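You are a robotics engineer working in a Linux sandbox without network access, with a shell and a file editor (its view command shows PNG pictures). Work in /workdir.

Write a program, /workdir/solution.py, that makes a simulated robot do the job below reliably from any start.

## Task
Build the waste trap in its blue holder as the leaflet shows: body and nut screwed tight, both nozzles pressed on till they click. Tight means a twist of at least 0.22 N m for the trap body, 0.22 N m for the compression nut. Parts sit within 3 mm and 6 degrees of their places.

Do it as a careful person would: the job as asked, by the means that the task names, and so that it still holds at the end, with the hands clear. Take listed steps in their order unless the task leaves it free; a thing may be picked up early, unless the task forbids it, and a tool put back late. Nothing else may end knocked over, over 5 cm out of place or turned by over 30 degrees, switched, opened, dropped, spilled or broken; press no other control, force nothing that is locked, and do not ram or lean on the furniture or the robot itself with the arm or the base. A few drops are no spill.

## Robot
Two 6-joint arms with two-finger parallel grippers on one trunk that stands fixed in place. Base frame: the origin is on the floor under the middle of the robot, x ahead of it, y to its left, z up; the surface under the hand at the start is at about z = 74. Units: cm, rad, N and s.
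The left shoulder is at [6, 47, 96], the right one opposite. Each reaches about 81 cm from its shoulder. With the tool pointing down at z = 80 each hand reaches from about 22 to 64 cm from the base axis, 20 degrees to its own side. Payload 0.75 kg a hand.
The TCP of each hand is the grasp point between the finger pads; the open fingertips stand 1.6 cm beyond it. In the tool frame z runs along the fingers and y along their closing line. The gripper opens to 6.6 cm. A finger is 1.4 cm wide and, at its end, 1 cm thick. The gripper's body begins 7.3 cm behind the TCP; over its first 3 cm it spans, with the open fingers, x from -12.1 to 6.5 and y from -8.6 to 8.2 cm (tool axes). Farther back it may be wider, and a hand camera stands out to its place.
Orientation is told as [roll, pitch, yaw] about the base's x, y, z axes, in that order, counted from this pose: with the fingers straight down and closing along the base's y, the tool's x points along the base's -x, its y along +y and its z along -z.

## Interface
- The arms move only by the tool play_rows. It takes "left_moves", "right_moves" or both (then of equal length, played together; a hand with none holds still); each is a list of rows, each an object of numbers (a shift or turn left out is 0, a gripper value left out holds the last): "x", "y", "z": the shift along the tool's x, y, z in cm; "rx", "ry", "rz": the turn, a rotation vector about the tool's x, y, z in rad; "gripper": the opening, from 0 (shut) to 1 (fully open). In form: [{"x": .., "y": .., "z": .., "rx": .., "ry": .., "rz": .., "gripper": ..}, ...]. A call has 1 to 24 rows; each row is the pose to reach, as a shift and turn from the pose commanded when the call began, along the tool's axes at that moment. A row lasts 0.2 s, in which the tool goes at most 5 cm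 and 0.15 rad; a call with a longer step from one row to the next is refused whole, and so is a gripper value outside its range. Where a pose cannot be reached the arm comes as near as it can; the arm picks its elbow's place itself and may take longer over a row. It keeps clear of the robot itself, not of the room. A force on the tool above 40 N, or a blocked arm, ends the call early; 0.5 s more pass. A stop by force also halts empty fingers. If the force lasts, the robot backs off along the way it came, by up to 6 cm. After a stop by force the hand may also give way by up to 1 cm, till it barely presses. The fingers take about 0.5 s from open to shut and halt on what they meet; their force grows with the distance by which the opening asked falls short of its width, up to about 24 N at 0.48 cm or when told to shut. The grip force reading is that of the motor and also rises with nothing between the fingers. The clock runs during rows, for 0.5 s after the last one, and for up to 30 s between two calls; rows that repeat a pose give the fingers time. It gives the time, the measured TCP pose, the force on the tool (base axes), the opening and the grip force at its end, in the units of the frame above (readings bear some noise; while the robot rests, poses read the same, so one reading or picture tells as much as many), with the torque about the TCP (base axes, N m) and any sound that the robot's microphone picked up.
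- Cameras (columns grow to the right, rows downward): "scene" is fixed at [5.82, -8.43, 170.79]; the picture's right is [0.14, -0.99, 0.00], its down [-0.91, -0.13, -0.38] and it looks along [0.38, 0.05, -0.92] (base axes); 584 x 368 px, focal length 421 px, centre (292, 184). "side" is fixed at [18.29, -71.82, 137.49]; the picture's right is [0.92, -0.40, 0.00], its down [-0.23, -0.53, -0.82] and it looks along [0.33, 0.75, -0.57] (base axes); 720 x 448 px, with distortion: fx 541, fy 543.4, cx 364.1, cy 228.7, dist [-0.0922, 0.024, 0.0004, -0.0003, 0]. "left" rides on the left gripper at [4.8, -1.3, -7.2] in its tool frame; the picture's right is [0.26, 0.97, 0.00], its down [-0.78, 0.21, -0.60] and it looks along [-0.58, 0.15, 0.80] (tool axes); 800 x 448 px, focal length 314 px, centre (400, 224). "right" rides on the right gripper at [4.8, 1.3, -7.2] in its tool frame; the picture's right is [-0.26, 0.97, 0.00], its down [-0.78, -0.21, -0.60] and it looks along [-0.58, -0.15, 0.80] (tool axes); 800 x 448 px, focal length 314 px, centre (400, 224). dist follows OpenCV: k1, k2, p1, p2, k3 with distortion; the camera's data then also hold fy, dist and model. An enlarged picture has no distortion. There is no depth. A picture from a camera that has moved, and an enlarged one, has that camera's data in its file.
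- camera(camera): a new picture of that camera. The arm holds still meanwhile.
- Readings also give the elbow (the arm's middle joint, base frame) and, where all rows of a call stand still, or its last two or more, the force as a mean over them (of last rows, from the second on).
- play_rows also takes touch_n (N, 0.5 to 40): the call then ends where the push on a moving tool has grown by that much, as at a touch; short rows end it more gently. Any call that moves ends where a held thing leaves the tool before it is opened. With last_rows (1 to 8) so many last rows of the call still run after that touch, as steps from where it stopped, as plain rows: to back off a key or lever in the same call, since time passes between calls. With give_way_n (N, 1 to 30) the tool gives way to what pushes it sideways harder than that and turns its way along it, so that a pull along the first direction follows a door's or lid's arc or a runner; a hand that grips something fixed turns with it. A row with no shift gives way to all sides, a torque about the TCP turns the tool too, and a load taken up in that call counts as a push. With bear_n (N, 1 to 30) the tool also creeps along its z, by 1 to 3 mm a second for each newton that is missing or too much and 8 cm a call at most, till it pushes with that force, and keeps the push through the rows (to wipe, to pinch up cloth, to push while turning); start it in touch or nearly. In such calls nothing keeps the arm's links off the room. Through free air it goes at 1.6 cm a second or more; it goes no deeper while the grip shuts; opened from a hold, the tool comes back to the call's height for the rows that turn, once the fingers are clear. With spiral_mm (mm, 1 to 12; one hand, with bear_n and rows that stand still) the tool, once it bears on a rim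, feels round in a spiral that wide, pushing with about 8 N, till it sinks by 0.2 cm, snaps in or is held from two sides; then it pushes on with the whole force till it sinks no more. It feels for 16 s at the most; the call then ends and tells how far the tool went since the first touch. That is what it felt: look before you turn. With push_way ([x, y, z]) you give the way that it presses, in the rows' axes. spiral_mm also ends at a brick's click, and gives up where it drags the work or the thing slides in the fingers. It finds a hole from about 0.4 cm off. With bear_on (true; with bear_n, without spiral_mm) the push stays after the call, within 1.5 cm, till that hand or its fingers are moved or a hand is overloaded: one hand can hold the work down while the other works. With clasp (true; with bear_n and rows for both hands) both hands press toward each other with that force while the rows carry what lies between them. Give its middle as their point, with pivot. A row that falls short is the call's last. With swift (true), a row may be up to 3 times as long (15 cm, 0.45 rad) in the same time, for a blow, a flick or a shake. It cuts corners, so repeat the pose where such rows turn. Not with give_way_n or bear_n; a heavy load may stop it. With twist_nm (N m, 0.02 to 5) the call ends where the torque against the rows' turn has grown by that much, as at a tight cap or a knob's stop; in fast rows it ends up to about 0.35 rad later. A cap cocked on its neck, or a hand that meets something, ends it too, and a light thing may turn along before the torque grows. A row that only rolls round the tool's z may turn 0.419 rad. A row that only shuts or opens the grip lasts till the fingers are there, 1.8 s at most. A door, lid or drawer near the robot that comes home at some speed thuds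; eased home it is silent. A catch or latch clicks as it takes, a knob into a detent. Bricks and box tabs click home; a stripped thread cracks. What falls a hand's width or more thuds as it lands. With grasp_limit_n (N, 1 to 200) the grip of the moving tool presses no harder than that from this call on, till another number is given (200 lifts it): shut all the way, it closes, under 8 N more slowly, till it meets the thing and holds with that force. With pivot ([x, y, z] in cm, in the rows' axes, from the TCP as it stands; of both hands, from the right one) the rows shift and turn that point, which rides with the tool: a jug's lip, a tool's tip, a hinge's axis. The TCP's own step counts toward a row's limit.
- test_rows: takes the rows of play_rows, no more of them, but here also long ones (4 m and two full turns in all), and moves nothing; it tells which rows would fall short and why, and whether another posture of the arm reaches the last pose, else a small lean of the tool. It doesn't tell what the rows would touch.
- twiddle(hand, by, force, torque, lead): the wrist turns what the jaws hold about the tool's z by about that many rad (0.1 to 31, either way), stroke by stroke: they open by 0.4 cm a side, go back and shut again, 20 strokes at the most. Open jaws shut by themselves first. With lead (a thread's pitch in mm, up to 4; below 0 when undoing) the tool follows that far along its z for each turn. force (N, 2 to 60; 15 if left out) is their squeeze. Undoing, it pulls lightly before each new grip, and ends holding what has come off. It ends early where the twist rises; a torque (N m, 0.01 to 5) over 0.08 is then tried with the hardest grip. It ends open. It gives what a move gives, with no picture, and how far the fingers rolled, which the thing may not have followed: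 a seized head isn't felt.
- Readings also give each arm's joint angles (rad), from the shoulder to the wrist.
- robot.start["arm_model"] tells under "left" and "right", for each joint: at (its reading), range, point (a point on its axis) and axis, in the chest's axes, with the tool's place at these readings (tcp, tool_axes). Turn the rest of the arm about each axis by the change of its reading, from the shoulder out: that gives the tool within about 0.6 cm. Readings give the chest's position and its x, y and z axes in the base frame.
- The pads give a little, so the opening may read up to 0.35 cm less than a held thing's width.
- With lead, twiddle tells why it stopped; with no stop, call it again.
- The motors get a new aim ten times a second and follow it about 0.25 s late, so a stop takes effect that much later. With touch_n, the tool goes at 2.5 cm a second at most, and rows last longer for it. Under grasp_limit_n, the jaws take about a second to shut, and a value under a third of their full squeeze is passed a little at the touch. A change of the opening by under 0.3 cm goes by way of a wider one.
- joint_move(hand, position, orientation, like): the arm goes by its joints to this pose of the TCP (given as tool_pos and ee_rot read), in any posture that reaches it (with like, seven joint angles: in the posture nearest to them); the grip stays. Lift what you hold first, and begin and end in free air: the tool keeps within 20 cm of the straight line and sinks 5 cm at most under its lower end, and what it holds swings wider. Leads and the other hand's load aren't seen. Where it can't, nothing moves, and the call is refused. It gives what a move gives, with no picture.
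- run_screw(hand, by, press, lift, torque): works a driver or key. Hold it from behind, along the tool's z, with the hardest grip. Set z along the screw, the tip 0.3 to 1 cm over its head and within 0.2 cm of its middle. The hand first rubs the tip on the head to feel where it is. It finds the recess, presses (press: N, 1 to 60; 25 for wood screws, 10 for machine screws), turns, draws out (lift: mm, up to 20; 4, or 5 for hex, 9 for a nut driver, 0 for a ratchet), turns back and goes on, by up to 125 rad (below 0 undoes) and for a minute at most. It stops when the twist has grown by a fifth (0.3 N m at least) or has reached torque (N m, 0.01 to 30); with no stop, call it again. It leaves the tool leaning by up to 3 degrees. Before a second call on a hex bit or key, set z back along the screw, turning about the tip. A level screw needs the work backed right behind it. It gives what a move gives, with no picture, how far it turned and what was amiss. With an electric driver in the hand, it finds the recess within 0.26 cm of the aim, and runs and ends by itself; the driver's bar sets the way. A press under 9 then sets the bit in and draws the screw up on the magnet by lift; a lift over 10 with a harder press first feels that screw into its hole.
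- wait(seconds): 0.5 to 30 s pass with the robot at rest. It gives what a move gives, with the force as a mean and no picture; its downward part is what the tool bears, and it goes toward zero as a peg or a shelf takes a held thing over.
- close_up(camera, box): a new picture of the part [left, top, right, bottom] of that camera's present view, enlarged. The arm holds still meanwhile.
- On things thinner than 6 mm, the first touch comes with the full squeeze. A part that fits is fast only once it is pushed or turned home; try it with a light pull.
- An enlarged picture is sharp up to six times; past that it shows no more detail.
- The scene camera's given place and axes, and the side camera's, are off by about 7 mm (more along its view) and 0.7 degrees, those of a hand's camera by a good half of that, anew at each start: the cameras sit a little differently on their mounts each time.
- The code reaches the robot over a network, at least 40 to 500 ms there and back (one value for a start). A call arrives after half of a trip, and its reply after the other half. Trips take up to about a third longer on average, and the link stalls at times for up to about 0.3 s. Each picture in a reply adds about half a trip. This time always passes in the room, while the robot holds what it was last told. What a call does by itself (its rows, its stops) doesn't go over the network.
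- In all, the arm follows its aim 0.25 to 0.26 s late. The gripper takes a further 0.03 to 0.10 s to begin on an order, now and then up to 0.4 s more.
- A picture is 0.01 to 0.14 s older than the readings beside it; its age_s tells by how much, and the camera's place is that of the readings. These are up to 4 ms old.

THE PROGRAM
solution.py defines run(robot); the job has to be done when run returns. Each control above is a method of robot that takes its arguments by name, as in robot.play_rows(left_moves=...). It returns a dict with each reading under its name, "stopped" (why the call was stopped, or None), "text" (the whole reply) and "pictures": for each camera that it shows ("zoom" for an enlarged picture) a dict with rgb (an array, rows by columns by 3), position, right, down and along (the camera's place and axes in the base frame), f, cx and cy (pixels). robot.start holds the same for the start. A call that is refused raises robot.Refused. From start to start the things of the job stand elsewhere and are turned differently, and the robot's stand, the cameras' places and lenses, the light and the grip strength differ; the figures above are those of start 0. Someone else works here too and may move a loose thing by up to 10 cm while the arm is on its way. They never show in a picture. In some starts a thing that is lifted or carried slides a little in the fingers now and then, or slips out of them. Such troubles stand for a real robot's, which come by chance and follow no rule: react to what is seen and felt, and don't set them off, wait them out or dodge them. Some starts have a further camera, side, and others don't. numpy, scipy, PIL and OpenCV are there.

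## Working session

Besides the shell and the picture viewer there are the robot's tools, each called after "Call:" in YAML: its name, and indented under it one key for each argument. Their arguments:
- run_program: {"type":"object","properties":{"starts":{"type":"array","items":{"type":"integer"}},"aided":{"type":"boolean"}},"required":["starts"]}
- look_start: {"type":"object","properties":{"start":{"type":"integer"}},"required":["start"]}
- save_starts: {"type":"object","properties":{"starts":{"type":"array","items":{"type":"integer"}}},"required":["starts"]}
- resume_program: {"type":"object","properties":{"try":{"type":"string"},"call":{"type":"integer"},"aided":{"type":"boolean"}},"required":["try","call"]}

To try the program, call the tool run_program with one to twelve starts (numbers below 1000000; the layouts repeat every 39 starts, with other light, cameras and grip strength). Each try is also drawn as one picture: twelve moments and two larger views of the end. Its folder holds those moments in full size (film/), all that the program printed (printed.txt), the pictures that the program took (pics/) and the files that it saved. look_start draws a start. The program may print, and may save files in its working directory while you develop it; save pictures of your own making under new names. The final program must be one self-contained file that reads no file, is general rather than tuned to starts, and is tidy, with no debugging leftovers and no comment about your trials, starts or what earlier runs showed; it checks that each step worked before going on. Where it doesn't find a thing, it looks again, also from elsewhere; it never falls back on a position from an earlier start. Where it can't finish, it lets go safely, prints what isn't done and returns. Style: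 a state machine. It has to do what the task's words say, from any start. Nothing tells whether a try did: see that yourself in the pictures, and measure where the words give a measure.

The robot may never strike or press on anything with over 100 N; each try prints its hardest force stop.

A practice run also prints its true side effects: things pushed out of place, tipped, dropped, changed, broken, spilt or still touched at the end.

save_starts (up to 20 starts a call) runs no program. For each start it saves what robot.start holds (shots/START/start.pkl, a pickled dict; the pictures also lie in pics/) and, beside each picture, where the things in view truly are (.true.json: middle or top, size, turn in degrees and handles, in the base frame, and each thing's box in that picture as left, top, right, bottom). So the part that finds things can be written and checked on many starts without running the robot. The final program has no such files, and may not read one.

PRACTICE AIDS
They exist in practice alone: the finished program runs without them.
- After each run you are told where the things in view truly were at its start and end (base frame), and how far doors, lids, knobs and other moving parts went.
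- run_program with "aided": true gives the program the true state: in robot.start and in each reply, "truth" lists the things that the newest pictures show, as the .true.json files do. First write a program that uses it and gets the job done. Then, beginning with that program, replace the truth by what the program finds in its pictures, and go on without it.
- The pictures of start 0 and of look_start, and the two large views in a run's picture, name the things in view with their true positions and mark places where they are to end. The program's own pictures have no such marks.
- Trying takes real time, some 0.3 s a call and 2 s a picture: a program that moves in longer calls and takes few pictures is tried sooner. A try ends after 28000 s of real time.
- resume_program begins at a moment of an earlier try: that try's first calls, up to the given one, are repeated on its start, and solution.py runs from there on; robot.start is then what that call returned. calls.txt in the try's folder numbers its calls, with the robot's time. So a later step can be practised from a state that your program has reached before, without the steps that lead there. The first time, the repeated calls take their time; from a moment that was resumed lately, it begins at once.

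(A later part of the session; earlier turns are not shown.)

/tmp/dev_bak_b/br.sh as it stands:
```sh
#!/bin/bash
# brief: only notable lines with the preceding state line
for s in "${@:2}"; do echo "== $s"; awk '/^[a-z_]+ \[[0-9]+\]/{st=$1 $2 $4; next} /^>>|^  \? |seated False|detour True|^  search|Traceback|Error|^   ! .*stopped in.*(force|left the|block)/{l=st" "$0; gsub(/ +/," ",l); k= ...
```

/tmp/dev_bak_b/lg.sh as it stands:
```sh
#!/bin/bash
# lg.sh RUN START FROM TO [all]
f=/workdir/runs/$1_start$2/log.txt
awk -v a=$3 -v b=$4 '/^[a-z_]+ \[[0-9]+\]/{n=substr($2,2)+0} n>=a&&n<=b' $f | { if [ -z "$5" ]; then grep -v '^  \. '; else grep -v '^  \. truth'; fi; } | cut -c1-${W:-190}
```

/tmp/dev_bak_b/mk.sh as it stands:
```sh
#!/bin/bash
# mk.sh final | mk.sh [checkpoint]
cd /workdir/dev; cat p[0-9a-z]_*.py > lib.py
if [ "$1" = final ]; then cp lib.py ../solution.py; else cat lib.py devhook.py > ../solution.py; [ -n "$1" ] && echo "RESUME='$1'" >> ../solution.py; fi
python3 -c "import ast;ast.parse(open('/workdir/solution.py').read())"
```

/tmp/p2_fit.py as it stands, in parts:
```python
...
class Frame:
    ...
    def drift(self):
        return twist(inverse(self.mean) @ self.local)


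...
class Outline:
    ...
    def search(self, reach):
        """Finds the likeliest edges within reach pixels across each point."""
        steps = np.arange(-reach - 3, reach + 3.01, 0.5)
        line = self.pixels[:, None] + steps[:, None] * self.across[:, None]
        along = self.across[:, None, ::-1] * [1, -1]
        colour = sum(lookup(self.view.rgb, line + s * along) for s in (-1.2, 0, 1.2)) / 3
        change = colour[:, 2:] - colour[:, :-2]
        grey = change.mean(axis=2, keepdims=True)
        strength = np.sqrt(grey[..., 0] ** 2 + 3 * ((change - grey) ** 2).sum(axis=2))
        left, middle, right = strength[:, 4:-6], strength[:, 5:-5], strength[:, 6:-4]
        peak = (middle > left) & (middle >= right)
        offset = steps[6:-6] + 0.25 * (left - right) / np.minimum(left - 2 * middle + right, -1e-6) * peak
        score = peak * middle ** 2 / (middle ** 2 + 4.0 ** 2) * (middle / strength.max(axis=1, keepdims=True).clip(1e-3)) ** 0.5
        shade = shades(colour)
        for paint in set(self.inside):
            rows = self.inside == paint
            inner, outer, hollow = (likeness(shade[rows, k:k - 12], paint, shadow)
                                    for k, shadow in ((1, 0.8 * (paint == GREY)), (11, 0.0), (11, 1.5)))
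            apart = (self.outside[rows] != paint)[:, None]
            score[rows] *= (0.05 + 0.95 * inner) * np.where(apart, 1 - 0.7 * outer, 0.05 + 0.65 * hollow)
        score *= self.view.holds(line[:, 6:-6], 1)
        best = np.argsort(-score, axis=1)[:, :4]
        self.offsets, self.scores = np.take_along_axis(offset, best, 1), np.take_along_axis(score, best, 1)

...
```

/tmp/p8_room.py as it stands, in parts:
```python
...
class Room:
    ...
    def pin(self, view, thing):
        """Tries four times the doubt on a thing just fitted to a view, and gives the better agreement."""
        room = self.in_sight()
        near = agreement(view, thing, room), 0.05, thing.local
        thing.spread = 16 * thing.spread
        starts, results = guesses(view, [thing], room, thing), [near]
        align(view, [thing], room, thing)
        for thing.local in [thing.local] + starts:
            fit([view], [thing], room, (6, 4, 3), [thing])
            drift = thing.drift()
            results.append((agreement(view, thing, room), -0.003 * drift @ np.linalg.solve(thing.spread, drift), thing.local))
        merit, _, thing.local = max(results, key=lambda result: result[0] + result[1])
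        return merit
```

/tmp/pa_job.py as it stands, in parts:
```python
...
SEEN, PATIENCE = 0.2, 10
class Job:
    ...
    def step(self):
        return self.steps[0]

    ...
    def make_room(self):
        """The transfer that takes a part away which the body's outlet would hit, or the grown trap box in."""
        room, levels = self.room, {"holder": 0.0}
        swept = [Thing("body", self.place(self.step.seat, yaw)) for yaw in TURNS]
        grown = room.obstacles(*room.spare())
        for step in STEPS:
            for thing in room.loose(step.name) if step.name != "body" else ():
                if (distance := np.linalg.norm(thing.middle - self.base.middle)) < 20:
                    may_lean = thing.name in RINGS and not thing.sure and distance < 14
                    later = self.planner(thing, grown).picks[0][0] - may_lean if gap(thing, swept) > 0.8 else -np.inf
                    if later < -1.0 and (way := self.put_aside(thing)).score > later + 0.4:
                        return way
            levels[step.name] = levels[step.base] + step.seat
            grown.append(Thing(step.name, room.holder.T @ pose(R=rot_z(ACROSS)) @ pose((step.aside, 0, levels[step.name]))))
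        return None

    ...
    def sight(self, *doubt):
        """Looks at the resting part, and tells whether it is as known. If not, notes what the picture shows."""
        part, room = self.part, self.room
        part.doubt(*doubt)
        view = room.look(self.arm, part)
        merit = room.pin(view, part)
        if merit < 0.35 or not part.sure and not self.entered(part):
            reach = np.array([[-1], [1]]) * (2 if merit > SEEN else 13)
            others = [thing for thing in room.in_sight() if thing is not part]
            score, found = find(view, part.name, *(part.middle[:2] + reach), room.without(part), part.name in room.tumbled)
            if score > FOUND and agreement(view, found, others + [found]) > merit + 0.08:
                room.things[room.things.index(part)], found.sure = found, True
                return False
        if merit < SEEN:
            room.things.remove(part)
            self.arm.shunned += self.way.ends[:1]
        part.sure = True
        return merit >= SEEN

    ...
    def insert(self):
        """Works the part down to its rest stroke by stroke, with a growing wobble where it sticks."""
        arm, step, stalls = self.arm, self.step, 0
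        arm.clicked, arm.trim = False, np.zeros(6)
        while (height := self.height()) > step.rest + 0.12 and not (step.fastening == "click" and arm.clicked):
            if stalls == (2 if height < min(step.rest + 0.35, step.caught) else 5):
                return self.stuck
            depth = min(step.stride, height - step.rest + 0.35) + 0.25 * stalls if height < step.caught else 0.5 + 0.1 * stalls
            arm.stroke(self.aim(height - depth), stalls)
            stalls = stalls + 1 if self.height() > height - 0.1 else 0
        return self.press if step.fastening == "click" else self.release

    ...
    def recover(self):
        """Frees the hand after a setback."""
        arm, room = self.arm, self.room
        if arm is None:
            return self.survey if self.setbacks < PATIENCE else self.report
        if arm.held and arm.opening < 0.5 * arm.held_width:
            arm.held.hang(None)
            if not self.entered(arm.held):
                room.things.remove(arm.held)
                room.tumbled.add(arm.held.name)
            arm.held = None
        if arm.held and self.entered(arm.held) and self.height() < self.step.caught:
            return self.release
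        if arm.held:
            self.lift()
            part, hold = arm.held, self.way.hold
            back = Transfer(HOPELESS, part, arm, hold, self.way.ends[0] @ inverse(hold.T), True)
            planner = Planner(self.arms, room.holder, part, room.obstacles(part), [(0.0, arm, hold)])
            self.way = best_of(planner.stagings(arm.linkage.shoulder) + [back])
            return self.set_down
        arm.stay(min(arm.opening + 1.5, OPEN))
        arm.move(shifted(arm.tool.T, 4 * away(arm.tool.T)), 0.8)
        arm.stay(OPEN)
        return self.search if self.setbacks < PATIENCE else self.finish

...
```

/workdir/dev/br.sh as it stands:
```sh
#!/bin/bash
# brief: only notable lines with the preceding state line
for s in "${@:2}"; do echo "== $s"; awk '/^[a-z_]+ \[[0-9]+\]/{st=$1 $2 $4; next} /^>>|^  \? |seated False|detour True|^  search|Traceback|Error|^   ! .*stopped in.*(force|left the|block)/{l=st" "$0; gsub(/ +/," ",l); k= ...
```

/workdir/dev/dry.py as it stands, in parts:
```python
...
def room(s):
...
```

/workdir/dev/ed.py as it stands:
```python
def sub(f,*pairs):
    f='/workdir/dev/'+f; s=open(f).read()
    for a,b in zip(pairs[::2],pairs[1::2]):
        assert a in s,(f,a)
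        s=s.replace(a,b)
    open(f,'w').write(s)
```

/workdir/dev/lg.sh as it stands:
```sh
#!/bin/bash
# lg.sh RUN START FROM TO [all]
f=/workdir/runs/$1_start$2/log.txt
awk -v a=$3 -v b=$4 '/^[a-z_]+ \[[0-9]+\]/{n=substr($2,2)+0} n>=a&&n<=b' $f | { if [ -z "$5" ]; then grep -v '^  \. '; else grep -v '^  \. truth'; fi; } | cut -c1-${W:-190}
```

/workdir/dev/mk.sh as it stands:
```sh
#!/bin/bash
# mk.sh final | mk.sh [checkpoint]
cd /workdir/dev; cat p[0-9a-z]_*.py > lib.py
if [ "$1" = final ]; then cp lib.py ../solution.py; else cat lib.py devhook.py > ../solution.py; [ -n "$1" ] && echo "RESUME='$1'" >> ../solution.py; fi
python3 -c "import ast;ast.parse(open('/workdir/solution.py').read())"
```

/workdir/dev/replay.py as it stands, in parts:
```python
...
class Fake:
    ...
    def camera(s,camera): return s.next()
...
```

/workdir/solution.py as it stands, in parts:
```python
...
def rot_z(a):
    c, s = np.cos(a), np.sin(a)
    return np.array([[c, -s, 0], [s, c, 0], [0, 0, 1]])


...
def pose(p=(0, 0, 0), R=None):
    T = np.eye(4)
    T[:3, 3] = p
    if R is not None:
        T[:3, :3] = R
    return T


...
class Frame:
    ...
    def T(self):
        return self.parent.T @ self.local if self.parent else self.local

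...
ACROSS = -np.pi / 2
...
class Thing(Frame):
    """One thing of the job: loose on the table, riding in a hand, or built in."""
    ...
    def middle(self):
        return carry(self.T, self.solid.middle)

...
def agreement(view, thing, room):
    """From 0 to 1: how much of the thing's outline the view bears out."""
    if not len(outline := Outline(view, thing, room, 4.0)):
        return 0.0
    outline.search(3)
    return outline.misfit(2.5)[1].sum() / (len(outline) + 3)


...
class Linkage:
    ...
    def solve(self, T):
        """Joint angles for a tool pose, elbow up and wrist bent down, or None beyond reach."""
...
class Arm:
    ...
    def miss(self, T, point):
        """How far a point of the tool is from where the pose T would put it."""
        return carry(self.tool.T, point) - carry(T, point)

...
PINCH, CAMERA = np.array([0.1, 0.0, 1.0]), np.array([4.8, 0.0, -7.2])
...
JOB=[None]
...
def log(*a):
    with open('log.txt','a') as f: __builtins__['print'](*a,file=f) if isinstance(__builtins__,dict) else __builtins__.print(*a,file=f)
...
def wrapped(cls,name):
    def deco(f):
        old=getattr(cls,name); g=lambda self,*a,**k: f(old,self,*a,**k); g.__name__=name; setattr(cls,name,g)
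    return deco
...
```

```bash
cd /workdir/dev; python3 - <<'E'
from ed import sub
sub('p2_fit.py','''        score = peak * middle ** 2 / (middle ** 2 + 4.0 ** 2) * (middle / strength.max(axis=1, keepdims=True).clip(1e-3)) ** 0.5
''','''        strongest = strength.max(axis=1, keepdims=True).clip(1e-3)
        score = peak * middle ** 2 / (middle ** 2 + 4.0 ** 2) * (middle / strongest) ** 0.5
''')
sub('p8_room.py','''            drift = thing.drift()
            results.append((agreement(view, thing, room), -0.003 * drift @ np.linalg.solve(thing.spread, drift), thing.local))
''','''            surprise = thing.drift() @ np.linalg.solve(thing.spread, thing.drift())
            results.append((agreement(view, thing, room), -0.003 * surprise, thing.local))
''')
sub('pa_job.py','''            grown.append(Thing(step.name, room.holder.T @ pose(R=rot_z(ACROSS)) @ pose((step.aside, 0, levels[step.name]))))
''','''            seated = pose(R=rot_z(ACROSS)) @ pose((step.aside, 0, levels[step.name]))
            grown.append(Thing(step.name, room.holder.T @ seated))
''','''            reach = np.array([[-1], [1]]) * (2 if merit > SEEN else 13)
''','''            around = part.middle[:2] + np.array([[-1], [1]]) * (2 if merit > SEEN else 13)
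''','*(part.middle[:2] + reach), room','*around, room',
'''            depth = min(step.stride, height - step.rest + 0.35) + 0.25 * stalls if height < step.caught else 0.5 + 0.1 * stalls
''','''            if height < step.caught:
                depth = min(step.stride, height - step.rest + 0.35) + 0.25 * stalls
            else:
                depth = 0.5 + 0.1 * stalls
''','return self.search if self.setbacks < PATIENCE else self.finish','return self.search if self.steps and self.setbacks < PATIENCE else self.finish')
E
bash mk.sh; python3 smoke.py 0.1 3 2>&1 | tail -8; echo "DROP=['bottom']; STOP='bottom'" >> ../solution.py
```

```text
Setback: the fingers haven't got the washer as they should
Setback: the washer isn't home yet
Setback: the washer isn't home yet
Setback: the washer isn't home yet
Setback: the washer isn't home yet
Setback: the washer isn't home yet
The trap is built.
3 calls 495 rows 3515
```

Call:
run_program:
  starts: [161,164,234,236,238,241,243,244,247,251,255,258]
  aided: true

```text
start 161: the program ran to its end; ended at 189 s after 69 calls; force stops 0; side effects: none; picture: runs/032_start161/film.png
truly, at the start (base frame, cm): trap bottom middle [37.9, 14.0, 76.8], turned -82.0 degrees; crumb catcher middle [45.0, 4.1, 76.5], turned 100.0 degrees; large seal middle [52.8, 13.4, 75.8], turned -90.0 degrees; cone washer middle [59.8, -7.7, 74.4], turned -97.0 degrees; inlet pipe middle [52.8, -14.1, 80.5], turned -90.0 degrees; check valve middle [44.7, -6.5, 75.4], turned -83.0 degrees; check valve middle [30.9, -22.3, 75.4], turned 28.0 degrees; inlet washer middle [41.7, -17.5, 74.6], turned -83.0 degrees; trap body middle [45.2, 25.4, 77.9], turned -129.0 degrees; compression nut middle [33.0, -15.4, 75.1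], turned 43.0 degrees; hose nozzle middle [54.2, -25.2, 76.2], turned 160.0 degrees; hose nozzle middle [27.7, -4.5, 76.2], turned 23.0 degrees; cloth rail middle [34.9, -37.7, 74.7], turned -90.0 degrees; caddy frame middle [50.5, -41.0, 77.0], turned -93.0 degrees; parts board middle [52.8, -1.6, 75.5], turned -90.0 degrees; white jet middle [28.7, 34.4, 74.6], turned -90.0 degrees
truly, at the end (base frame, cm): trap bottom middle [36.5, 1.0, 78.0], turned -152.0 degrees; crumb catcher middle [45.0, 4.1, 76.5], turned 100.0 degrees; large seal middle [52.8, 13.4, 75.8], turned -90.0 degrees; cone washer middle [59.8, -7.7, 74.4], turned -97.0 degrees; inlet pipe middle [52.8, -14.1, 80.5], turned -90.0 degrees; check valve middle [44.7, -6.5, 75.4], turned -83.0 degrees; check valve middle [30.9, -22.3, 75.4], turned 28.0 degrees; inlet washer middle [41.7, -17.5, 74.6], turned -83.0 degrees; trap body middle [45.2, 25.4, 77.9], turned -129.0 degrees; compression nut middle [33.0, -15.4, 75.1], turned 43.0 degrees; hose nozzle middle [54.2, -25.2, 76.2], turned 160.0 degrees; hose nozzle middle [27.7, -4.5, 76.2], turned 23.0 degrees; orange jet middle [28.7, 43.8, 74.8], turned -90.0 degrees; orange jet middle [28.7, 48.5, 74.8], turned -90.0 degrees; white jet middle [28.7, 39.1, 74.6], turned -90.0 degrees; drain valve middle [35.0, 47.0, 75.1], turned -90.0 degrees
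Setback: the bottom has left the fingers
Not done: catcher, seal, body, cone, nut, pipe, valve, valve, nozzle, nozzle, washer

start 164: the program ran to its end; ended at 269 s after 113 calls; force stops 0; side effects: none; picture: runs/032_start164/film.png
truly, at the start (base frame, cm): trap bottom middle [48.0, 10.8, 76.8], turned -110.0 degrees; crumb catcher middle [33.2, 23.4, 76.5], turned 121.0 degrees; large seal middle [59.1, 10.0, 75.8], turned -91.0 degrees; cone washer middle [49.5, 2.5, 74.4], turned -41.0 degrees; inlet pipe middle [58.5, -10.2, 80.5], turned -106.0 degrees; check valve middle [34.2, -15.3, 75.4], turned 84.0 degrees; check valve middle [33.7, -0.8, 75.4], turned -140.0 degrees; inlet washer middle [46.0, -16.5, 74.6], turned 78.0 degrees; trap body middle [43.9, 21.2, 77.9], turned -113.0 degrees; compression nut middle [35.1, 7.3, 75.1], turned -92.0 degrees; hose nozzle middle [31.7, -10.2, 76.2], turned -103.0 degrees; hose nozzle middle [45.0, -29.4, 76.2], turned 143.0 degrees; white jet middle [33.7, 29.4, 74.6], turned -90.0 degrees; hub nut middle [40.0, 30.0, 74.9], turned -90.0 degrees; white jet middle [33.7, 34.1, 74.6], turned -90.0 degrees; bearing washer middle [48.0, 30.8, 75.7], turned -90.0 degrees
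truly, at the end (base frame, cm): trap bottom middle [41.5, -4.0, 78.0], turned 149.0 degrees; crumb catcher middle [33.2, 23.4, 76.5], turned 121.0 degrees; large seal middle [59.1, 10.0, 75.8], turned -91.0 degrees; cone washer middle [49.5, 2.5, 74.4], turned -41.0 degrees; inlet pipe middle [58.5, -10.2, 80.5], turned -106.0 degrees; check valve middle [34.2, -15.3, 75.4], turned 84.0 degrees; check valve middle [33.7, -0.8, 75.4], turned -140.0 degrees; inlet washer middle [46.0, -16.5, 74.6], turned 78.0 degrees; trap body middle [43.9, 21.2, 77.9], turned -113.0 degrees; compression nut middle [35.1, 7.3, 75.1], turned -92.0 degrees; hose nozzle middle [31.7, -10.2, 76.2], turned -103.0 degrees; hose nozzle middle [45.0, -29.4, 76.2], turned 143.0 degrees; orange jet middle [33.7, 43.5, 74.8], turned -90.0 degrees; orange jet middle [33.7, 38.8, 74.8], turned -90.0 degrees; white jet middle [33.7, 34.1, 74.6], turned -90.0 degrees; drain valve middle [40.0, 42.0, 75.1], turned -90.0 degrees
Setback: the bottom has left the fingers
Not done: catcher, seal, body, cone, nut, pipe, valve, valve, nozzle, nozzle, washer

start 234: the program ran to its end; ended at 172 s after 73 calls; force stops 0; side effects: none; picture: runs/032_start234/film.png
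truly, at the start (base frame, cm): trap bottom middle [49.5, -4.0, 76.8], turned -172.0 degrees; crumb catcher middle [35.6, 22.6, 76.5], turned 2.0 degrees; large seal middle [58.5, 11.0, 75.8], turned -90.0 degrees; cone washer middle [62.0, 19.9, 74.4], turned 166.0 degrees; inlet pipe middle [49.1, -19.0, 75.9], turned 82.0 degrees; check valve middle [50.7, -10.4, 75.4], turned 53.0 degrees; check valve middle [38.7, -14.2, 74.8], turned -107.0 degrees; inlet washer middle [43.8, -27.9, 74.6], turned -88.0 degrees; trap body middle [38.4, 12.8, 77.9], turned 165.0 degrees; compression nut middle [33.2, 2.5, 75.1], turned -124.0 degrees; hose nozzle middle [47.5, 5.7, 76.2], turned 93.0 degrees; hose nozzle middle [36.1, -16.6, 76.2], turned 133.0 degrees; white jet middle [33.7, 29.4, 74.6], turned -90.0 degrees; hub nut middle [40.0, 30.0, 74.9], turned -90.0 degrees; white jet middle [33.7, 34.1, 74.6], turned -90.0 degrees; bearing washer middle [48.0, 30.8, 75.7], turned -90.0 degrees
truly, at the end (base frame, cm): trap bottom middle [41.5, -4.0, 78.0], turned 150.0 degrees; crumb catcher middle [35.6, 22.6, 76.5], turned 2.0 degrees; large seal middle [58.5, 11.0, 75.8], turned -90.0 degrees; cone washer middle [62.0, 19.9, 74.4], turned 166.0 degrees; inlet pipe middle [49.1, -19.0, 75.9], turned 82.0 degrees; check valve middle [50.7, -10.4, 75.4], turned 53.0 degrees; check valve middle [38.7, -14.2, 74.8], turned -107.0 degrees; inlet washer middle [43.8, -27.9, 74.6], turned -88.0 degrees; trap body middle [38.4, 12.8, 77.9], turned 165.0 degrees; compression nut middle [33.2, 2.5, 75.1], turned -124.0 degrees; hose nozzle middle [47.5, 5.7, 76.2], turned 93.0 degrees; hose nozzle middle [36.1, -16.6, 76.2], turned 133.0 degrees; orange jet middle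 [33.7, 43.5, 74.8], turned -90.0 degrees; orange jet middle [33.7, 38.8, 74.8], turned -90.0 degrees; white jet middle [33.7, 34.1, 74.6], turned -90.0 degrees; drain valve middle [40.0, 42.0, 75.1], turned -90.0 degrees
Setback: the bottom has left the fingers
Not done: catcher, seal, body, cone, nut, pipe, valve, valve, nozzle, nozzle, washer

start 236: the program ran to its end; ended at 285 s after 115 calls; force stops 0; side effects: none; picture: runs/032_start236/film.png
truly, at the start (base frame, cm): trap bottom middle [34.1, 14.0, 76.8], turned 10.0 degrees; crumb catcher middle [44.2, 15.7, 76.5], turned -27.0 degrees; large seal middle [58.5, 6.0, 75.8], turned -90.0 degrees; cone washer middle [50.8, -5.8, 74.4], turned 82.0 degrees; inlet pipe middle [48.1, -16.1, 79.7], turned 170.0 degrees; check valve middle [33.3, -8.1, 75.4], turned 124.0 degrees; check valve middle [33.1, -0.5, 75.4], turned 132.0 degrees; inlet washer middle [36.2, -22.1, 74.6], turned 16.0 degrees; trap body middle [46.0, 6.8, 77.9], turned -19.0 degrees; compression nut middle [53.4, -34.1, 75.1], turned 16.0 degrees; hose nozzle middle [35.2, 4.9, 76.2], turned -33.0 degrees; hose nozzle middle [40.4, -33.4, 76.2], turned 91.0 degrees; white jet middle [33.7, 24.4, 74.6], turned -90.0 degrees; hub nut middle [40.0, 25.0, 74.9], turned -90.0 degrees; bearing washer middle [48.0, 25.8, 75.7], turned -90.0 degrees; white jet middle [33.7, 29.1, 74.6], turned -90.0 degrees
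truly, at the end (base frame, cm): trap bottom middle [41.5, -9.0, 78.0], turned -88.0 degrees; crumb catcher middle [44.2, 15.7, 76.5], turned -27.0 degrees; large seal middle [58.5, 6.0, 75.8], turned -90.0 degrees; cone washer middle [50.8, -5.8, 74.4], turned 82.0 degrees; inlet pipe middle [48.1, -16.1, 79.7], turned 170.0 degrees; check valve middle [33.3, -8.1, 75.4], turned 124.0 degrees; check valve middle [16.1, -12.5, 5.4], turned 173.0 degrees; inlet washer middle [36.2, -22.1, 74.6], turned 16.0 degrees; trap body middle [49.3, 2.2, 77.9], turned -16.0 degrees; compression nut middle [53.4, -34.1, 75.1], turned 16.0 degrees; hose nozzle middle [28.7, -4.4, 76.2], turned -6.0 degrees; hose nozzle middle [40.4, -33.4, 76.2], turned 91.0 degrees; orange jet middle [33.7, 38.5, 74.8], turned -90.0 degrees; orange jet middle [33.7, 33.8, 74.8], turned -90.0 degrees; drain valve middle [40.0, 37.0, 75.1], turned -90.0 degrees; white jet middle [33.7, 29.1, 74.6], turned -90.0 degrees
Setback: the fingers don't get round the bottom
Setback: the bottom has left the fingers
Not done: catcher, seal, body, cone, nut, pipe, valve, valve, nozzle, nozzle, washer

start 238: the program ran to its end; ended at 151 s after 69 calls; force stops 0; side effects: none; picture: runs/032_start238/film.png
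truly, at the start (base frame, cm): trap bottom middle [28.7, 22.4, 76.8], turned -89.0 degrees; crumb catcher middle [31.7, -9.1, 76.5], turned 65.0 degrees; large seal middle [53.5, 16.0, 75.8], turned -90.0 degrees; cone washer middle [56.5, 2.6, 75.2], turned -55.0 degrees; inlet pipe middle [56.3, -13.3, 80.5], turned -70.0 degrees; check valve middle [39.5, -7.9, 75.4], turned 115.0 degrees; check valve middle [33.6, -16.6, 75.4], turned -157.0 degrees; inlet washer middle [50.2, 27.8, 74.6], turned 133.0 degrees; trap body middle [40.3, 21.3, 77.9], turned -133.0 degrees; compression nut middle [44.7, 7.6, 75.1], turned -54.0 degrees; hose nozzle middle [28.1, 9.7, 76.2], turned -40.0 degrees; hose nozzle middle [30.8, -24.0, 76.2], turned -4.0 degrees; parts board middle [53.5, 1.0, 75.5], turned -90.0 degrees; hub nut middle [35.0, 35.0, 74.9], turned -90.0 degrees; white jet middle [28.7, 34.4, 74.6], turned -90.0 degrees; cloth rail middle [34.9, -37.7, 74.7], turned -90.0 degrees
truly, at the end (base frame, cm): trap bottom middle [36.5, 1.0, 78.0], turned -28.0 degrees; crumb catcher middle [31.7, -9.1, 76.5], turned 65.0 degrees; large seal middle [53.5, 16.0, 75.8], turned -90.0 degrees; cone washer middle [56.5, 2.6, 75.2], turned -55.0 degrees; inlet pipe middle [56.3, -13.3, 80.5], turned -70.0 degrees; check valve middle [39.5, -7.9, 75.4], turned 115.0 degrees; check valve middle [33.6, -16.6, 75.4], turned -157.0 degrees; inlet washer middle [50.2, 27.8, 74.6], turned 133.0 degrees; trap body middle [40.3, 21.3, 77.9], turned -133.0 degrees; compression nut middle [44.7, 7.6, 75.1], turned -54.0 degrees; hose nozzle middle [28.1, 9.7, 76.2], turned -40.0 degrees; hose nozzle middle [30.8, -24.0, 76.2], turned -4.0 degrees; orange jet middle [28.7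, 43.8, 74.8], turned -90.0 degrees; orange jet middle [28.7, 48.5, 74.8], turned -90.0 degrees; white jet middle [28.7, 39.1, 74.6], turned -90.0 degrees; drain valve middle [35.0, 47.0, 75.1], turned -90.0 degrees
Setback: the bottom has left the fingers
Not done: catcher, seal, body, cone, nut, pipe, valve, valve, nozzle, nozzle, washer

start 241: the program ran to its end; ended at 158 s after 67 calls; force stops 0; side effects: none; picture: runs/032_start241/film.png
truly, at the start (base frame, cm): trap bottom middle [42.5, 33.9, 76.8], turned -157.0 degrees; crumb catcher middle [50.8, 35.2, 76.5], turned -143.0 degrees; large seal middle [63.7, 32.2, 75.8], turned -86.0 degrees; cone washer middle [61.9, 16.9, 75.2], turned 36.0 degrees; inlet pipe middle [58.2, -6.3, 79.7], turned -176.0 degrees; check valve middle [36.0, -15.1, 75.4], turned -123.0 degrees; check valve middle [41.5, -15.4, 75.4], turned -3.0 degrees; inlet washer middle [54.4, 1.2, 74.6], turned -172.0 degrees; trap body middle [53.8, 22.4, 77.9], turned -99.0 degrees; compression nut middle [41.3, -3.0, 75.1], turned 15.0 degrees; hose nozzle middle [52.7, -13.9, 76.2], turned 159.0 degrees; hose nozzle middle [35.4, 17.9, 76.2], turned -129.0 degrees; white jet middle [38.7, 44.4, 74.6], turned -90.0 degrees; hub nut middle [45.0, 45.0, 74.9], turned -90.0 degrees; white jet middle [38.7, 49.1, 74.6], turned -90.0 degrees; parts board middle [64.7, 17.2, 75.5], turned -86.0 degrees
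truly, at the end (base frame, cm): trap bottom middle [46.4, 11.0, 78.0], turned -90.0 degrees; crumb catcher middle [50.8, 35.2, 76.5], turned -143.0 degrees; large seal middle [63.7, 32.2, 75.8], turned -86.0 degrees; cone washer middle [61.9, 16.9, 75.2], turned 36.0 degrees; inlet pipe middle [58.2, -6.3, 79.7], turned -176.0 degrees; check valve middle [36.0, -15.1, 75.4], turned -123.0 degrees; check valve middle [41.5, -15.4, 75.4], turned -3.0 degrees; inlet washer middle [54.4, 1.2, 74.6], turned -172.0 degrees; trap body middle [53.8, 22.4, 77.9], turned -99.0 degrees; compression nut middle [41.3, -3.0, 75.1], turned 15.0 degrees; hose nozzle middle [52.7, -13.9, 76.2], turned 159.0 degrees; hose nozzle middle [35.4, 17.9, 76.2], turned -129.0 degrees; white jet middle [38.7, 44.4, 74.6], turned -90.0 degrees; white jet middle [38.7, 49.1, 74.6], turned -90.0 degrees; orange jet middle [38.7, 53.8, 74.8], turned -90.0 degrees; orange jet middle [38.7, 58.5, 74.8], turned -90.0 degrees
Setback: the bottom has left the fingers
Not done: catcher, seal, body, cone, nut, pipe, valve, valve, nozzle, nozzle, washer

start 243: the program ran to its end; ended at 170 s after 69 calls; force stops 0; side effects: none; picture: runs/032_start243/film.png
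truly, at the start (base frame, cm): trap bottom middle [36.2, 21.3, 76.8], turned -161.0 degrees; crumb catcher middle [49.0, 34.2, 76.5], turned 162.0 degrees; large seal middle [56.7, 21.6, 75.8], turned -87.0 degrees; cone washer middle [42.5, -6.3, 74.4], turned 16.0 degrees; inlet pipe middle [55.1, -11.0, 80.5], turned -161.0 degrees; check valve middle [33.3, -11.9, 75.4], turned 131.0 degrees; check valve middle [38.5, -13.4, 75.4], turned -99.0 degrees; inlet washer middle [52.9, 4.2, 75.0], turned -33.0 degrees; trap body middle [45.8, 23.9, 77.9], turned -72.0 degrees; compression nut middle [32.3, 9.3, 75.1], turned 178.0 degrees; hose nozzle middle [65.4, 15.2, 76.2], turned -171.0 degrees; hose nozzle middle [33.9, -3.8, 76.2], turned 112.0 degrees; white jet middle [33.7, 39.4, 74.6], turned -90.0 degrees; hub nut middle [40.0, 40.0, 74.9], turned -90.0 degrees; bearing washer middle [48.0, 40.8, 75.7], turned -90.0 degrees; white jet middle [33.7, 44.1, 74.6], turned -90.0 degrees
truly, at the end (base frame, cm): trap bottom middle [41.5, 6.0, 78.0], turned -150.0 degrees; crumb catcher middle [49.0, 34.2, 76.5], turned 162.0 degrees; large seal middle [56.7, 21.6, 75.8], turned -87.0 degrees; cone washer middle [42.5, -6.3, 74.4], turned 16.0 degrees; inlet pipe middle [55.1, -11.0, 80.5], turned -161.0 degrees; check valve middle [33.3, -11.9, 75.4], turned 131.0 degrees; check valve middle [38.5, -13.4, 75.4], turned -99.0 degrees; inlet washer middle [52.9, 4.2, 75.0], turned -33.0 degrees; trap body middle [45.8, 23.9, 77.9], turned -72.0 degrees; compression nut middle [32.3, 9.3, 75.1], turned 178.0 degrees; hose nozzle middle [65.4, 15.2, 76.2], turned -171.0 degrees; hose nozzle middle [33.9, -3.8, 76.2], turned 112.0 degrees; white jet middle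 [33.7, 44.1, 74.6], turned -90.0 degrees; orange jet middle [33.7, 48.8, 74.8], turned -90.0 degrees; white jet middle [33.7, 39.4, 74.6], turned -90.0 degrees; orange jet middle [33.7, 53.5, 74.8], turned -90.0 degrees
Setback: the bottom has left the fingers
Not done: catcher, seal, body, cone, nut, pipe, valve, valve, nozzle, nozzle, washer

start 244: the program ran to its end; ended at 167 s after 68 calls; force stops 0; side effects: none; picture: runs/032_start244/film.png
truly, at the start (base frame, cm): trap bottom middle [40.6, 20.9, 76.8], turned -101.0 degrees; crumb catcher middle [31.9, 18.4, 76.5], turned 143.0 degrees; large seal middle [58.5, 21.0, 75.8], turned -90.0 degrees; cone washer middle [60.8, 11.8, 75.2], turned 59.0 degrees; inlet pipe middle [57.5, -3.3, 80.5], turned -32.0 degrees; check valve middle [49.8, 5.6, 75.4], turned -70.0 degrees; check valve middle [33.8, -17.9, 75.4], turned -66.0 degrees; inlet washer middle [42.2, -5.3, 74.6], turned -147.0 degrees; trap body middle [51.9, 32.1, 77.9], turned -97.0 degrees; compression nut middle [31.9, -3.7, 75.1], turned 124.0 degrees; hose nozzle middle [40.1, -18.8, 76.2], turned 68.0 degrees; hose nozzle middle [44.0, -13.1, 76.2], turned -165.0 degrees; cloth rail middle [39.9, -32.7, 74.7], turned -90.0 degrees; white jet middle [33.7, 39.4, 74.6], turned -90.0 degrees; caddy frame middle [55.5, -36.0, 77.0], turned -93.0 degrees; hub nut middle [40.0, 40.0, 74.9], turned -90.0 degrees
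truly, at the end (base frame, cm): trap bottom middle [41.5, 6.0, 78.0], turned 91.0 degrees; crumb catcher middle [31.9, 18.4, 76.5], turned 143.0 degrees; large seal middle [58.5, 21.0, 75.8], turned -90.0 degrees; cone washer middle [60.8, 11.8, 75.2], turned 59.0 degrees; inlet pipe middle [57.5, -3.3, 80.5], turned -32.0 degrees; check valve middle [49.8, 5.6, 75.4], turned -70.0 degrees; check valve middle [33.8, -17.9, 75.4], turned -66.0 degrees; inlet washer middle [42.2, -5.3, 74.6], turned -147.0 degrees; trap body middle [51.9, 32.1, 77.9], turned -97.0 degrees; compression nut middle [31.9, -3.7, 75.1], turned 124.0 degrees; hose nozzle middle [40.1, -18.8, 76.2], turned 68.0 degrees; hose nozzle middle [44.0, -13.1, 76.2], turned -165.0 degrees; white jet middle [33.7, 44.1, 74.6], turned -90.0 degrees; orange jet middle [33.7, 48.8, 74.8], turned -90.0 degrees; white jet middle [33.7, 39.4, 74.6], turned -90.0 degrees; orange jet middle [33.7, 53.5, 74.8], turned -90.0 degrees
Setback: the bottom has left the fingers
Not done: catcher, seal, body, cone, nut, pipe, valve, valve, nozzle, nozzle, washer

start 247: the program ran to its end; ended at 218 s after 89 calls; force stops 0; side effects: none; picture: runs/032_start247/film.png
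truly, at the start (base frame, cm): trap bottom middle [44.9, 37.8, 76.8], turned -85.0 degrees; crumb catcher middle [32.3, 23.8, 76.5], turned 101.0 degrees; large seal middle [53.5, 26.0, 75.8], turned -90.0 degrees; cone washer middle [59.7, 15.4, 74.4], turned 74.0 degrees; inlet pipe middle [50.0, -5.7, 80.5], turned -80.0 degrees; check valve middle [43.4, -6.9, 75.4], turned -103.0 degrees; check valve middle [29.3, -8.0, 75.4], turned -145.0 degrees; inlet washer middle [42.3, 23.0, 74.6], turned 124.0 degrees; trap body middle [32.6, 36.5, 77.9], turned 72.0 degrees; compression nut middle [28.7, -0.1, 75.1], turned -145.0 degrees; hose nozzle middle [41.3, 0.3, 76.2], turned 104.0 degrees; hose nozzle middle [37.0, -5.3, 76.2], turned -75.0 degrees; hub nut middle [35.0, 45.0, 74.9], turned -90.0 degrees; white jet middle [28.7, 44.4, 74.6], turned -90.0 degrees; bearing washer middle [43.0, 45.8, 75.7], turned -90.0 degrees; cloth rail middle [34.9, -27.7, 74.7], turned -90.0 degrees
truly, at the end (base frame, cm): trap bottom middle [36.5, 11.0, 78.0], turned 31.0 degrees; crumb catcher middle [32.3, 23.8, 76.5], turned 101.0 degrees; large seal middle [53.9, 26.0, 75.8], turned -91.0 degrees; cone washer middle [59.7, 15.4, 74.4], turned 74.0 degrees; inlet pipe middle [50.0, -5.7, 80.5], turned -80.0 degrees; check valve middle [43.4, -6.9, 75.4], turned -103.0 degrees; check valve middle [29.3, -8.0, 75.4], turned -145.0 degrees; inlet washer middle [42.4, 23.0, 74.6], turned 118.0 degrees; trap body middle [32.6, 36.5, 77.9], turned 72.0 degrees; compression nut middle [28.7, -0.1, 75.1], turned -145.0 degrees; hose nozzle middle [41.3, 0.3, 76.2], turned 104.0 degrees; hose nozzle middle [37.0, -5.3, 76.2], turned -75.0 degrees; white jet middle [28.7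, 44.4, 74.6], turned -90.0 degrees; white jet middle [28.7, 49.1, 74.6], turned -90.0 degrees; orange jet middle [28.7, 53.8, 74.8], turned -90.0 degrees; drip dish middle [33.5, -50.5, 75.8], turned -90.0 degrees
Setback: the bottom has left the fingers
Not done: catcher, seal, body, cone, nut, pipe, valve, valve, nozzle, nozzle, washer

start 251: the program ran to its end; ended at 167 s after 70 calls; force stops 0; side effects: none; picture: runs/032_start251/film.png
truly, at the start (base frame, cm): trap bottom middle [36.0, 21.0, 76.8], turned -162.0 degrees; crumb catcher middle [30.1, 11.5, 76.5], turned -98.0 degrees; large seal middle [58.5, 11.0, 75.8], turned -90.0 degrees; cone washer middle [47.5, 22.3, 74.4], turned -167.0 degrees; inlet pipe middle [61.3, 0.2, 80.5], turned -9.0 degrees; check valve middle [39.6, -23.4, 75.4], turned 87.0 degrees; check valve middle [35.2, -25.7, 75.4], turned -29.0 degrees; inlet washer middle [62.1, 22.1, 74.6], turned 110.0 degrees; trap body middle [40.4, 9.6, 77.9], turned 37.0 degrees; compression nut middle [32.3, -13.5, 75.1], turned 141.0 degrees; hose nozzle middle [40.2, -14.5, 76.2], turned 66.0 degrees; hose nozzle middle [44.5, -21.1, 76.2], turned 91.0 degrees; white jet middle [33.7, 29.4, 74.6], turned -90.0 degrees; hub nut middle [40.0, 30.0, 74.9], turned -90.0 degrees; white jet middle [33.7, 34.1, 74.6], turned -90.0 degrees; bearing washer middle [48.0, 30.8, 75.7], turned -90.0 degrees
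truly, at the end (base frame, cm): trap bottom middle [41.5, -4.0, 78.0], turned 148.0 degrees; crumb catcher middle [30.1, 11.5, 76.5], turned -98.0 degrees; large seal middle [58.5, 11.0, 75.8], turned -90.0 degrees; cone washer middle [47.5, 22.3, 74.4], turned -167.0 degrees; inlet pipe middle [61.3, 0.2, 80.5], turned -9.0 degrees; check valve middle [39.6, -23.4, 75.4], turned 87.0 degrees; check valve middle [35.2, -25.7, 75.4], turned -29.0 degrees; inlet washer middle [62.1, 22.1, 74.6], turned 110.0 degrees; trap body middle [40.4, 9.6, 77.9], turned 37.0 degrees; compression nut middle [32.3, -13.5, 75.1], turned 141.0 degrees; hose nozzle middle [37.0, -16.5, 76.2], turned 44.0 degrees; hose nozzle middle [42.1, -31.7, 76.2], turned 39.0 degrees; orange jet middle [33.7, 43.5, 74.8], turned -90.0 degrees; orange jet middle [33.7, 38.8, 74.8], turned -90.0 degrees; white jet middle [33.7, 34.1, 74.6], turned -90.0 degrees; drain valve middle [40.0, 42.0, 75.1], turned -90.0 degrees
Setback: the bottom has left the fingers
Not done: catcher, seal, body, cone, nut, pipe, valve, valve, nozzle, nozzle, washer

start 255: the program ran to its end; ended at 187 s after 70 calls; force stops 0; side effects: none; picture: runs/032_start255/film.png
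truly, at the start (base frame, cm): trap bottom middle [32.4, 3.4, 76.8], turned -13.0 degrees; crumb catcher middle [48.1, 9.1, 76.5], turned -108.0 degrees; large seal middle [58.5, 11.0, 75.8], turned -90.0 degrees; cone washer middle [33.1, 11.9, 74.4], turned -113.0 degrees; inlet pipe middle [51.7, -4.4, 79.7], turned -95.0 degrees; check valve middle [67.4, -18.5, 75.4], turned -13.0 degrees; check valve middle [31.9, -11.6, 75.4], turned -167.0 degrees; inlet washer middle [63.1, -4.5, 75.0], turned -174.0 degrees; trap body middle [46.4, 21.6, 77.9], turned 79.0 degrees; compression nut middle [37.6, -19.7, 75.1], turned 5.0 degrees; hose nozzle middle [45.3, -22.8, 76.2], turned -61.0 degrees; hose nozzle middle [66.0, -24.8, 76.2], turned 39.0 degrees; white jet middle [33.7, 29.4, 74.6], turned -90.0 degrees; hub nut middle [40.0, 30.0, 74.9], turned -90.0 degrees; white jet middle [33.7, 34.1, 74.6], turned -90.0 degrees; bearing washer middle [48.0, 30.8, 75.7], turned -90.0 degrees
truly, at the end (base frame, cm): trap bottom middle [41.5, -4.0, 78.0], turned -30.0 degrees; crumb catcher middle [48.1, 9.1, 76.5], turned -108.0 degrees; large seal middle [58.5, 11.0, 75.8], turned -90.0 degrees; cone washer middle [33.1, 11.9, 74.4], turned -113.0 degrees; inlet pipe middle [51.7, -4.4, 79.7], turned -95.0 degrees; check valve middle [67.4, -18.5, 75.4], turned -13.0 degrees; check valve middle [31.9, -11.6, 75.4], turned -167.0 degrees; inlet washer middle [63.1, -4.5, 75.0], turned -174.0 degrees; trap body middle [46.4, 21.6, 77.9], turned 79.0 degrees; compression nut middle [37.5, -19.8, 75.1], turned 4.0 degrees; hose nozzle middle [46.8, -25.6, 76.2], turned -79.0 degrees; hose nozzle middle [66.0, -24.8, 76.2], turned 39.0 degrees; orange jet middle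 [33.7, 43.5, 74.8], turned -90.0 degrees; orange jet middle [33.7, 38.8, 74.8], turned -90.0 degrees; white jet middle [33.7, 34.1, 74.6], turned -90.0 degrees; drain valve middle [40.0, 42.0, 75.1], turned -90.0 degrees
Setback: the bottom has left the fingers
Not done: catcher, seal, body, cone, nut, pipe, valve, valve, nozzle, nozzle, washer

start 258: the program ran to its end; ended at 270 s after 98 calls; force stops 0; side effects: none; picture: runs/032_start258/film.png
truly, at the start (base frame, cm): trap bottom middle [34.3, 22.4, 76.8], turned -135.0 degrees; crumb catcher middle [46.2, 20.0, 76.5], turned -99.0 degrees; large seal middle [53.5, 11.0, 75.8], turned -90.0 degrees; cone washer middle [50.9, -0.8, 75.2], turned 150.0 degrees; inlet pipe middle [37.5, -22.0, 79.7], turned -119.0 degrees; check valve middle [45.5, 5.0, 75.4], turned -116.0 degrees; check valve middle [35.2, -11.1, 75.4], turned 131.0 degrees; inlet washer middle [45.9, -9.4, 74.6], turned -79.0 degrees; trap body middle [36.4, 9.9, 77.9], turned 14.0 degrees; compression nut middle [48.5, -28.5, 75.1], turned 24.0 degrees; hose nozzle middle [27.0, -3.4, 76.2], turned -140.0 degrees; hose nozzle middle [27.1, -13.0, 76.2], turned -120.0 degrees; white jet middle [28.7, 29.4, 74.6], turned -90.0 degrees; hub nut middle [35.0, 30.0, 74.9], turned -90.0 degrees; parts board middle [53.5, -4.0, 75.5], turned -90.0 degrees; white jet middle [28.7, 34.1, 74.6], turned -90.0 degrees
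truly, at the end (base frame, cm): trap bottom middle [36.5, -4.0, 78.0], turned 30.0 degrees; crumb catcher middle [46.2, 20.0, 76.5], turned -99.0 degrees; large seal middle [53.5, 11.0, 75.8], turned -90.0 degrees; cone washer middle [50.9, -0.8, 75.2], turned 150.0 degrees; inlet pipe middle [37.5, -22.0, 79.7], turned -119.0 degrees; check valve middle [45.5, 5.0, 75.4], turned -116.0 degrees; check valve middle [35.2, -11.1, 75.4], turned 131.0 degrees; inlet washer middle [45.9, -9.4, 74.6], turned -79.0 degrees; trap body middle [36.4, 9.9, 77.9], turned 14.0 degrees; compression nut middle [48.5, -28.5, 75.1], turned 24.0 degrees; hose nozzle middle [27.0, -3.4, 76.2], turned -140.0 degrees; hose nozzle middle [27.1, -13.0, 76.2], turned -120.0 degrees; orange jet middle [28.7, 43.5, 74.8], turned -90.0 degrees; orange jet middle [28.7, 38.8, 74.8], turned -90.0 degrees; drain valve middle [35.0, 42.0, 75.1], turned -90.0 degrees; white jet middle [28.7, 34.1, 74.6], turned -90.0 degrees
Setback: the bottom has left the fingers
Not done: catcher, seal, body, cone, nut, pipe, valve, valve, nozzle, nozzle, washer
```

```bash
cd /workdir/dev; bash lg.sh 032 236 0 45 all | cut -c1-150; bash br.sh 032 236 251 258 164 | cut -c1-150
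```

```text
survey [0] t=0 bottom
choose [11] t=25 bottom
  . look 14 l [0.11 0.01 0.01] [0.2 0.2 0.3] 
  plan right score -0.43 pitch 29 detour False from [34.01 13.9  76.8 ] lean 0 bottom to [41.51 -9.16 75.2 ] lean 0 cpu 3.9
fetch [14] t=39 bottom
  . look 18 r [0.21 0.04 0.02] [-0.  -0.2  0.1] 
  . pin bottom 0.60
  . look 20 r [ 0.03  0.01 -0.01] [ 0.  -0.1 -0. ] 
  . pin bottom 0.60
>> Setback: the fingers don't get round the bottom
recover [25] t=68 bottom
search [28] t=73 bottom
  ? truly [([34.1, 14.0, 76.8], 0)]
choose [35] t=80 bottom
  . look 37 l [-0.    0.01 -0.05] [-0.  0.  0.] 
  plan left score -0.46 pitch 20 detour False from [34.01 13.92 76.82] lean 0 bottom to [41.51 -9.16 75.2 ] lean 0 cpu 3.0
fetch [37] t=88 bottom
  . look 39 l [0.01 0.06 0.01] [-0.   0.2  0.1] 
  . pin bottom 0.58
  . look 41 l [ 0.04 -0.02  0.  ] [ 0. -0.  0.] 
  . pin bottom 0.56
  . grip 5.51 of 5.64 [ 0.02  0.08 -0.09]
  . look 47 l [0.   0.01 0.01] [0. 0. 0.] bottom[ 0.11  0.04 -0.04] [ 0.2  0.3 -0.1]
  . pin bottom 0.44
== 236
fetch[14]bottom >> Setback: the fingers don't get round the bottom
search[28]bottom ? truly [([34.1, 14.0, 76.8], 0)]
hover[47]bottom >> PROVOKED drop of bottom at [-2.3 9.6 11.3]
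hover[47]bottom >> Setback: the bottom has left the fingers
search[52]bottom search body: [49.28 2.05 77.89] lean 0
search[52]bottom search nozzle: [28.67 -4.55 76.2 ] lean 0
search[52]bottom search valve: None
search[52]bottom search bottom: [33.9 1.03 76.84] lean 89
search[52]bottom ? truly [([33.9, 1.2, 76.8], 90)]
choose[58]bottom ? sight True [([34.0, 1.0, 76.8], 91)]
choose[58]bottom ? truly [([33.9, 1.2, 76.8], 90)]
choose[58]bottom plan right score -2.17 pitch -66 detour True from [33.96 0.98 76.81] lean 91 bottom to [ 46.84 -26.33 74.92] lean 26 cpu 14.4
set_down[71]bottom ? pin bottom 0.09 -> 0.59 moved [ 0.57 -1.58 0.02] lean 0->1
set_down[71]bottom ? sight True [([47.0, -26.6, 76.8], 1)]
set_down[71]bottom ? truly [([46.9, -26.4, 76.8], 0)]
finish[114]catcher >> Not done: catcher, seal, body, cone, nut, pipe, valve, valve, nozzle, nozzle, washer
== 251
hover[24]bottom >> PROVOKED drop of bottom at [ 0.1 -0.1 7.4]
hover[24]bottom >> Setback: the bottom has left the fingers
search[29]bottom search nozzle: [ 36.65 -16.27 76.2 ] lean 0
search[29]bottom search nozzle: [ 41.82 -31.44 76.2 ] lean 0
search[29]bottom search bottom: [ 43.85 -27.01 76.8 ] lean 0
search[29]bottom ? truly [([44.1, -27.3, 76.8], 0)]
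choose[38]bottom ? sight True [([43.8, -27.1, 76.8], 0)]
choose[38]bottom ? truly [([44.1, -27.3, 76.8], 0)]
finish[69]catcher >> Not done: catcher, seal, body, cone, nut, pipe, valve, valve, nozzle, nozzle, washer
== 258
hover[28]bottom >> PROVOKED drop of bottom at [-0.3 0.2 7.1]
hover[28]bottom >> Setback: the bottom has left the fingers
search[33]bottom search bottom: [36.68 -3.49 79.94] lean 52
search[33]bottom ? truly [([36.7, -3.6, 78.7], 52)]
choose[41]bottom ? pin bottom 0.13 -> 0.60 moved [-0.29 -0.56 -0.89] lean 51->54
choose[41]bottom ? sight True [([36.5, -3.6, 78.8], 54)]
choose[41]bottom ? truly [([36.7, -3.6, 78.7], 52)]
choose[41]bottom plan left score -2.08 pitch 26 detour True from [36.45 -3.6 78.78] lean 54 bottom to [29.19 20.03 74. ] lean 0 cpu 16.4
finish[96]catcher >> Not done: catcher, seal, body, cone, nut, pipe, valve, valve, nozzle, nozzle, washer
== 164
hover[24]bottom >> PROVOKED drop of bottom at [ 0.1 -0.1 8. ]
hover[24]bottom >> Setback: the bottom has left the fingers
search[29]bottom search bottom: [41.74 5.05 76.87] lean 178
search[29]bottom ? truly [([41.6, 5.1, 76.8], 180)]
choose[38]bottom ? sight True [([41.7, 5.1, 76.9], 177)]
choose[38]bottom ? truly [([41.6, 5.1, 76.8], 180)]
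choose[38]bottom plan right score -2.64 pitch -135 detour True from [41.73 5.11 76.88] lean 177 bottom to [ 37.11 -21.37 77.57] lean 101 cpu 56.0
set_down[54]bottom ? pin bottom 0.17 -> 0.45 moved [-0.46 1.29 -0.89] lean 92->73
set_down[54]bottom ? sight False [([36.7, -22.8, 76.9], 82)]
set_down[54]bottom ? truly [([36.4, -22.7, 76.9], 81)]
choose[64]bottom plan right score -1.83 pitch -26 detour True from [ 36.71 -22.76 76.95] lean 82 bottom to [ 36.85 -24.1 74. ] lean 0 cpu 5.0
finish[112]catcher >> Not done: catcher, seal, body, cone, nut, pipe, valve, valve, nozzle, nozzle, washer
```

```bash
cd /workdir/dev; bash mk.sh; cat >> ../solution.py <<'E'
@wrapped(Arm,'play')
def _(old,self,path,*a,**k):
    q0=self.q; r=old(self,path,*a,**k); j=JOB[0]
    if j.way.arm and path: log('  play',j.robot.n,'want',(1000*(path[-1]-q0)).round(),'err',(1000*(self.q-path[-1])).round(),'miss',self.miss(j.part.T@j.way.hold.T,PINCH),'F',self.force,'q',self.q)
    return r
@wrapped(Job,'recover')
def _(old,self):
    self.robot.camera(camera='scene'); self.robot.camera(camera=self.arm.side); return None
@wrapped(Job,'hover')
def _(old,self): return None
E
```

```text
(no output)
```

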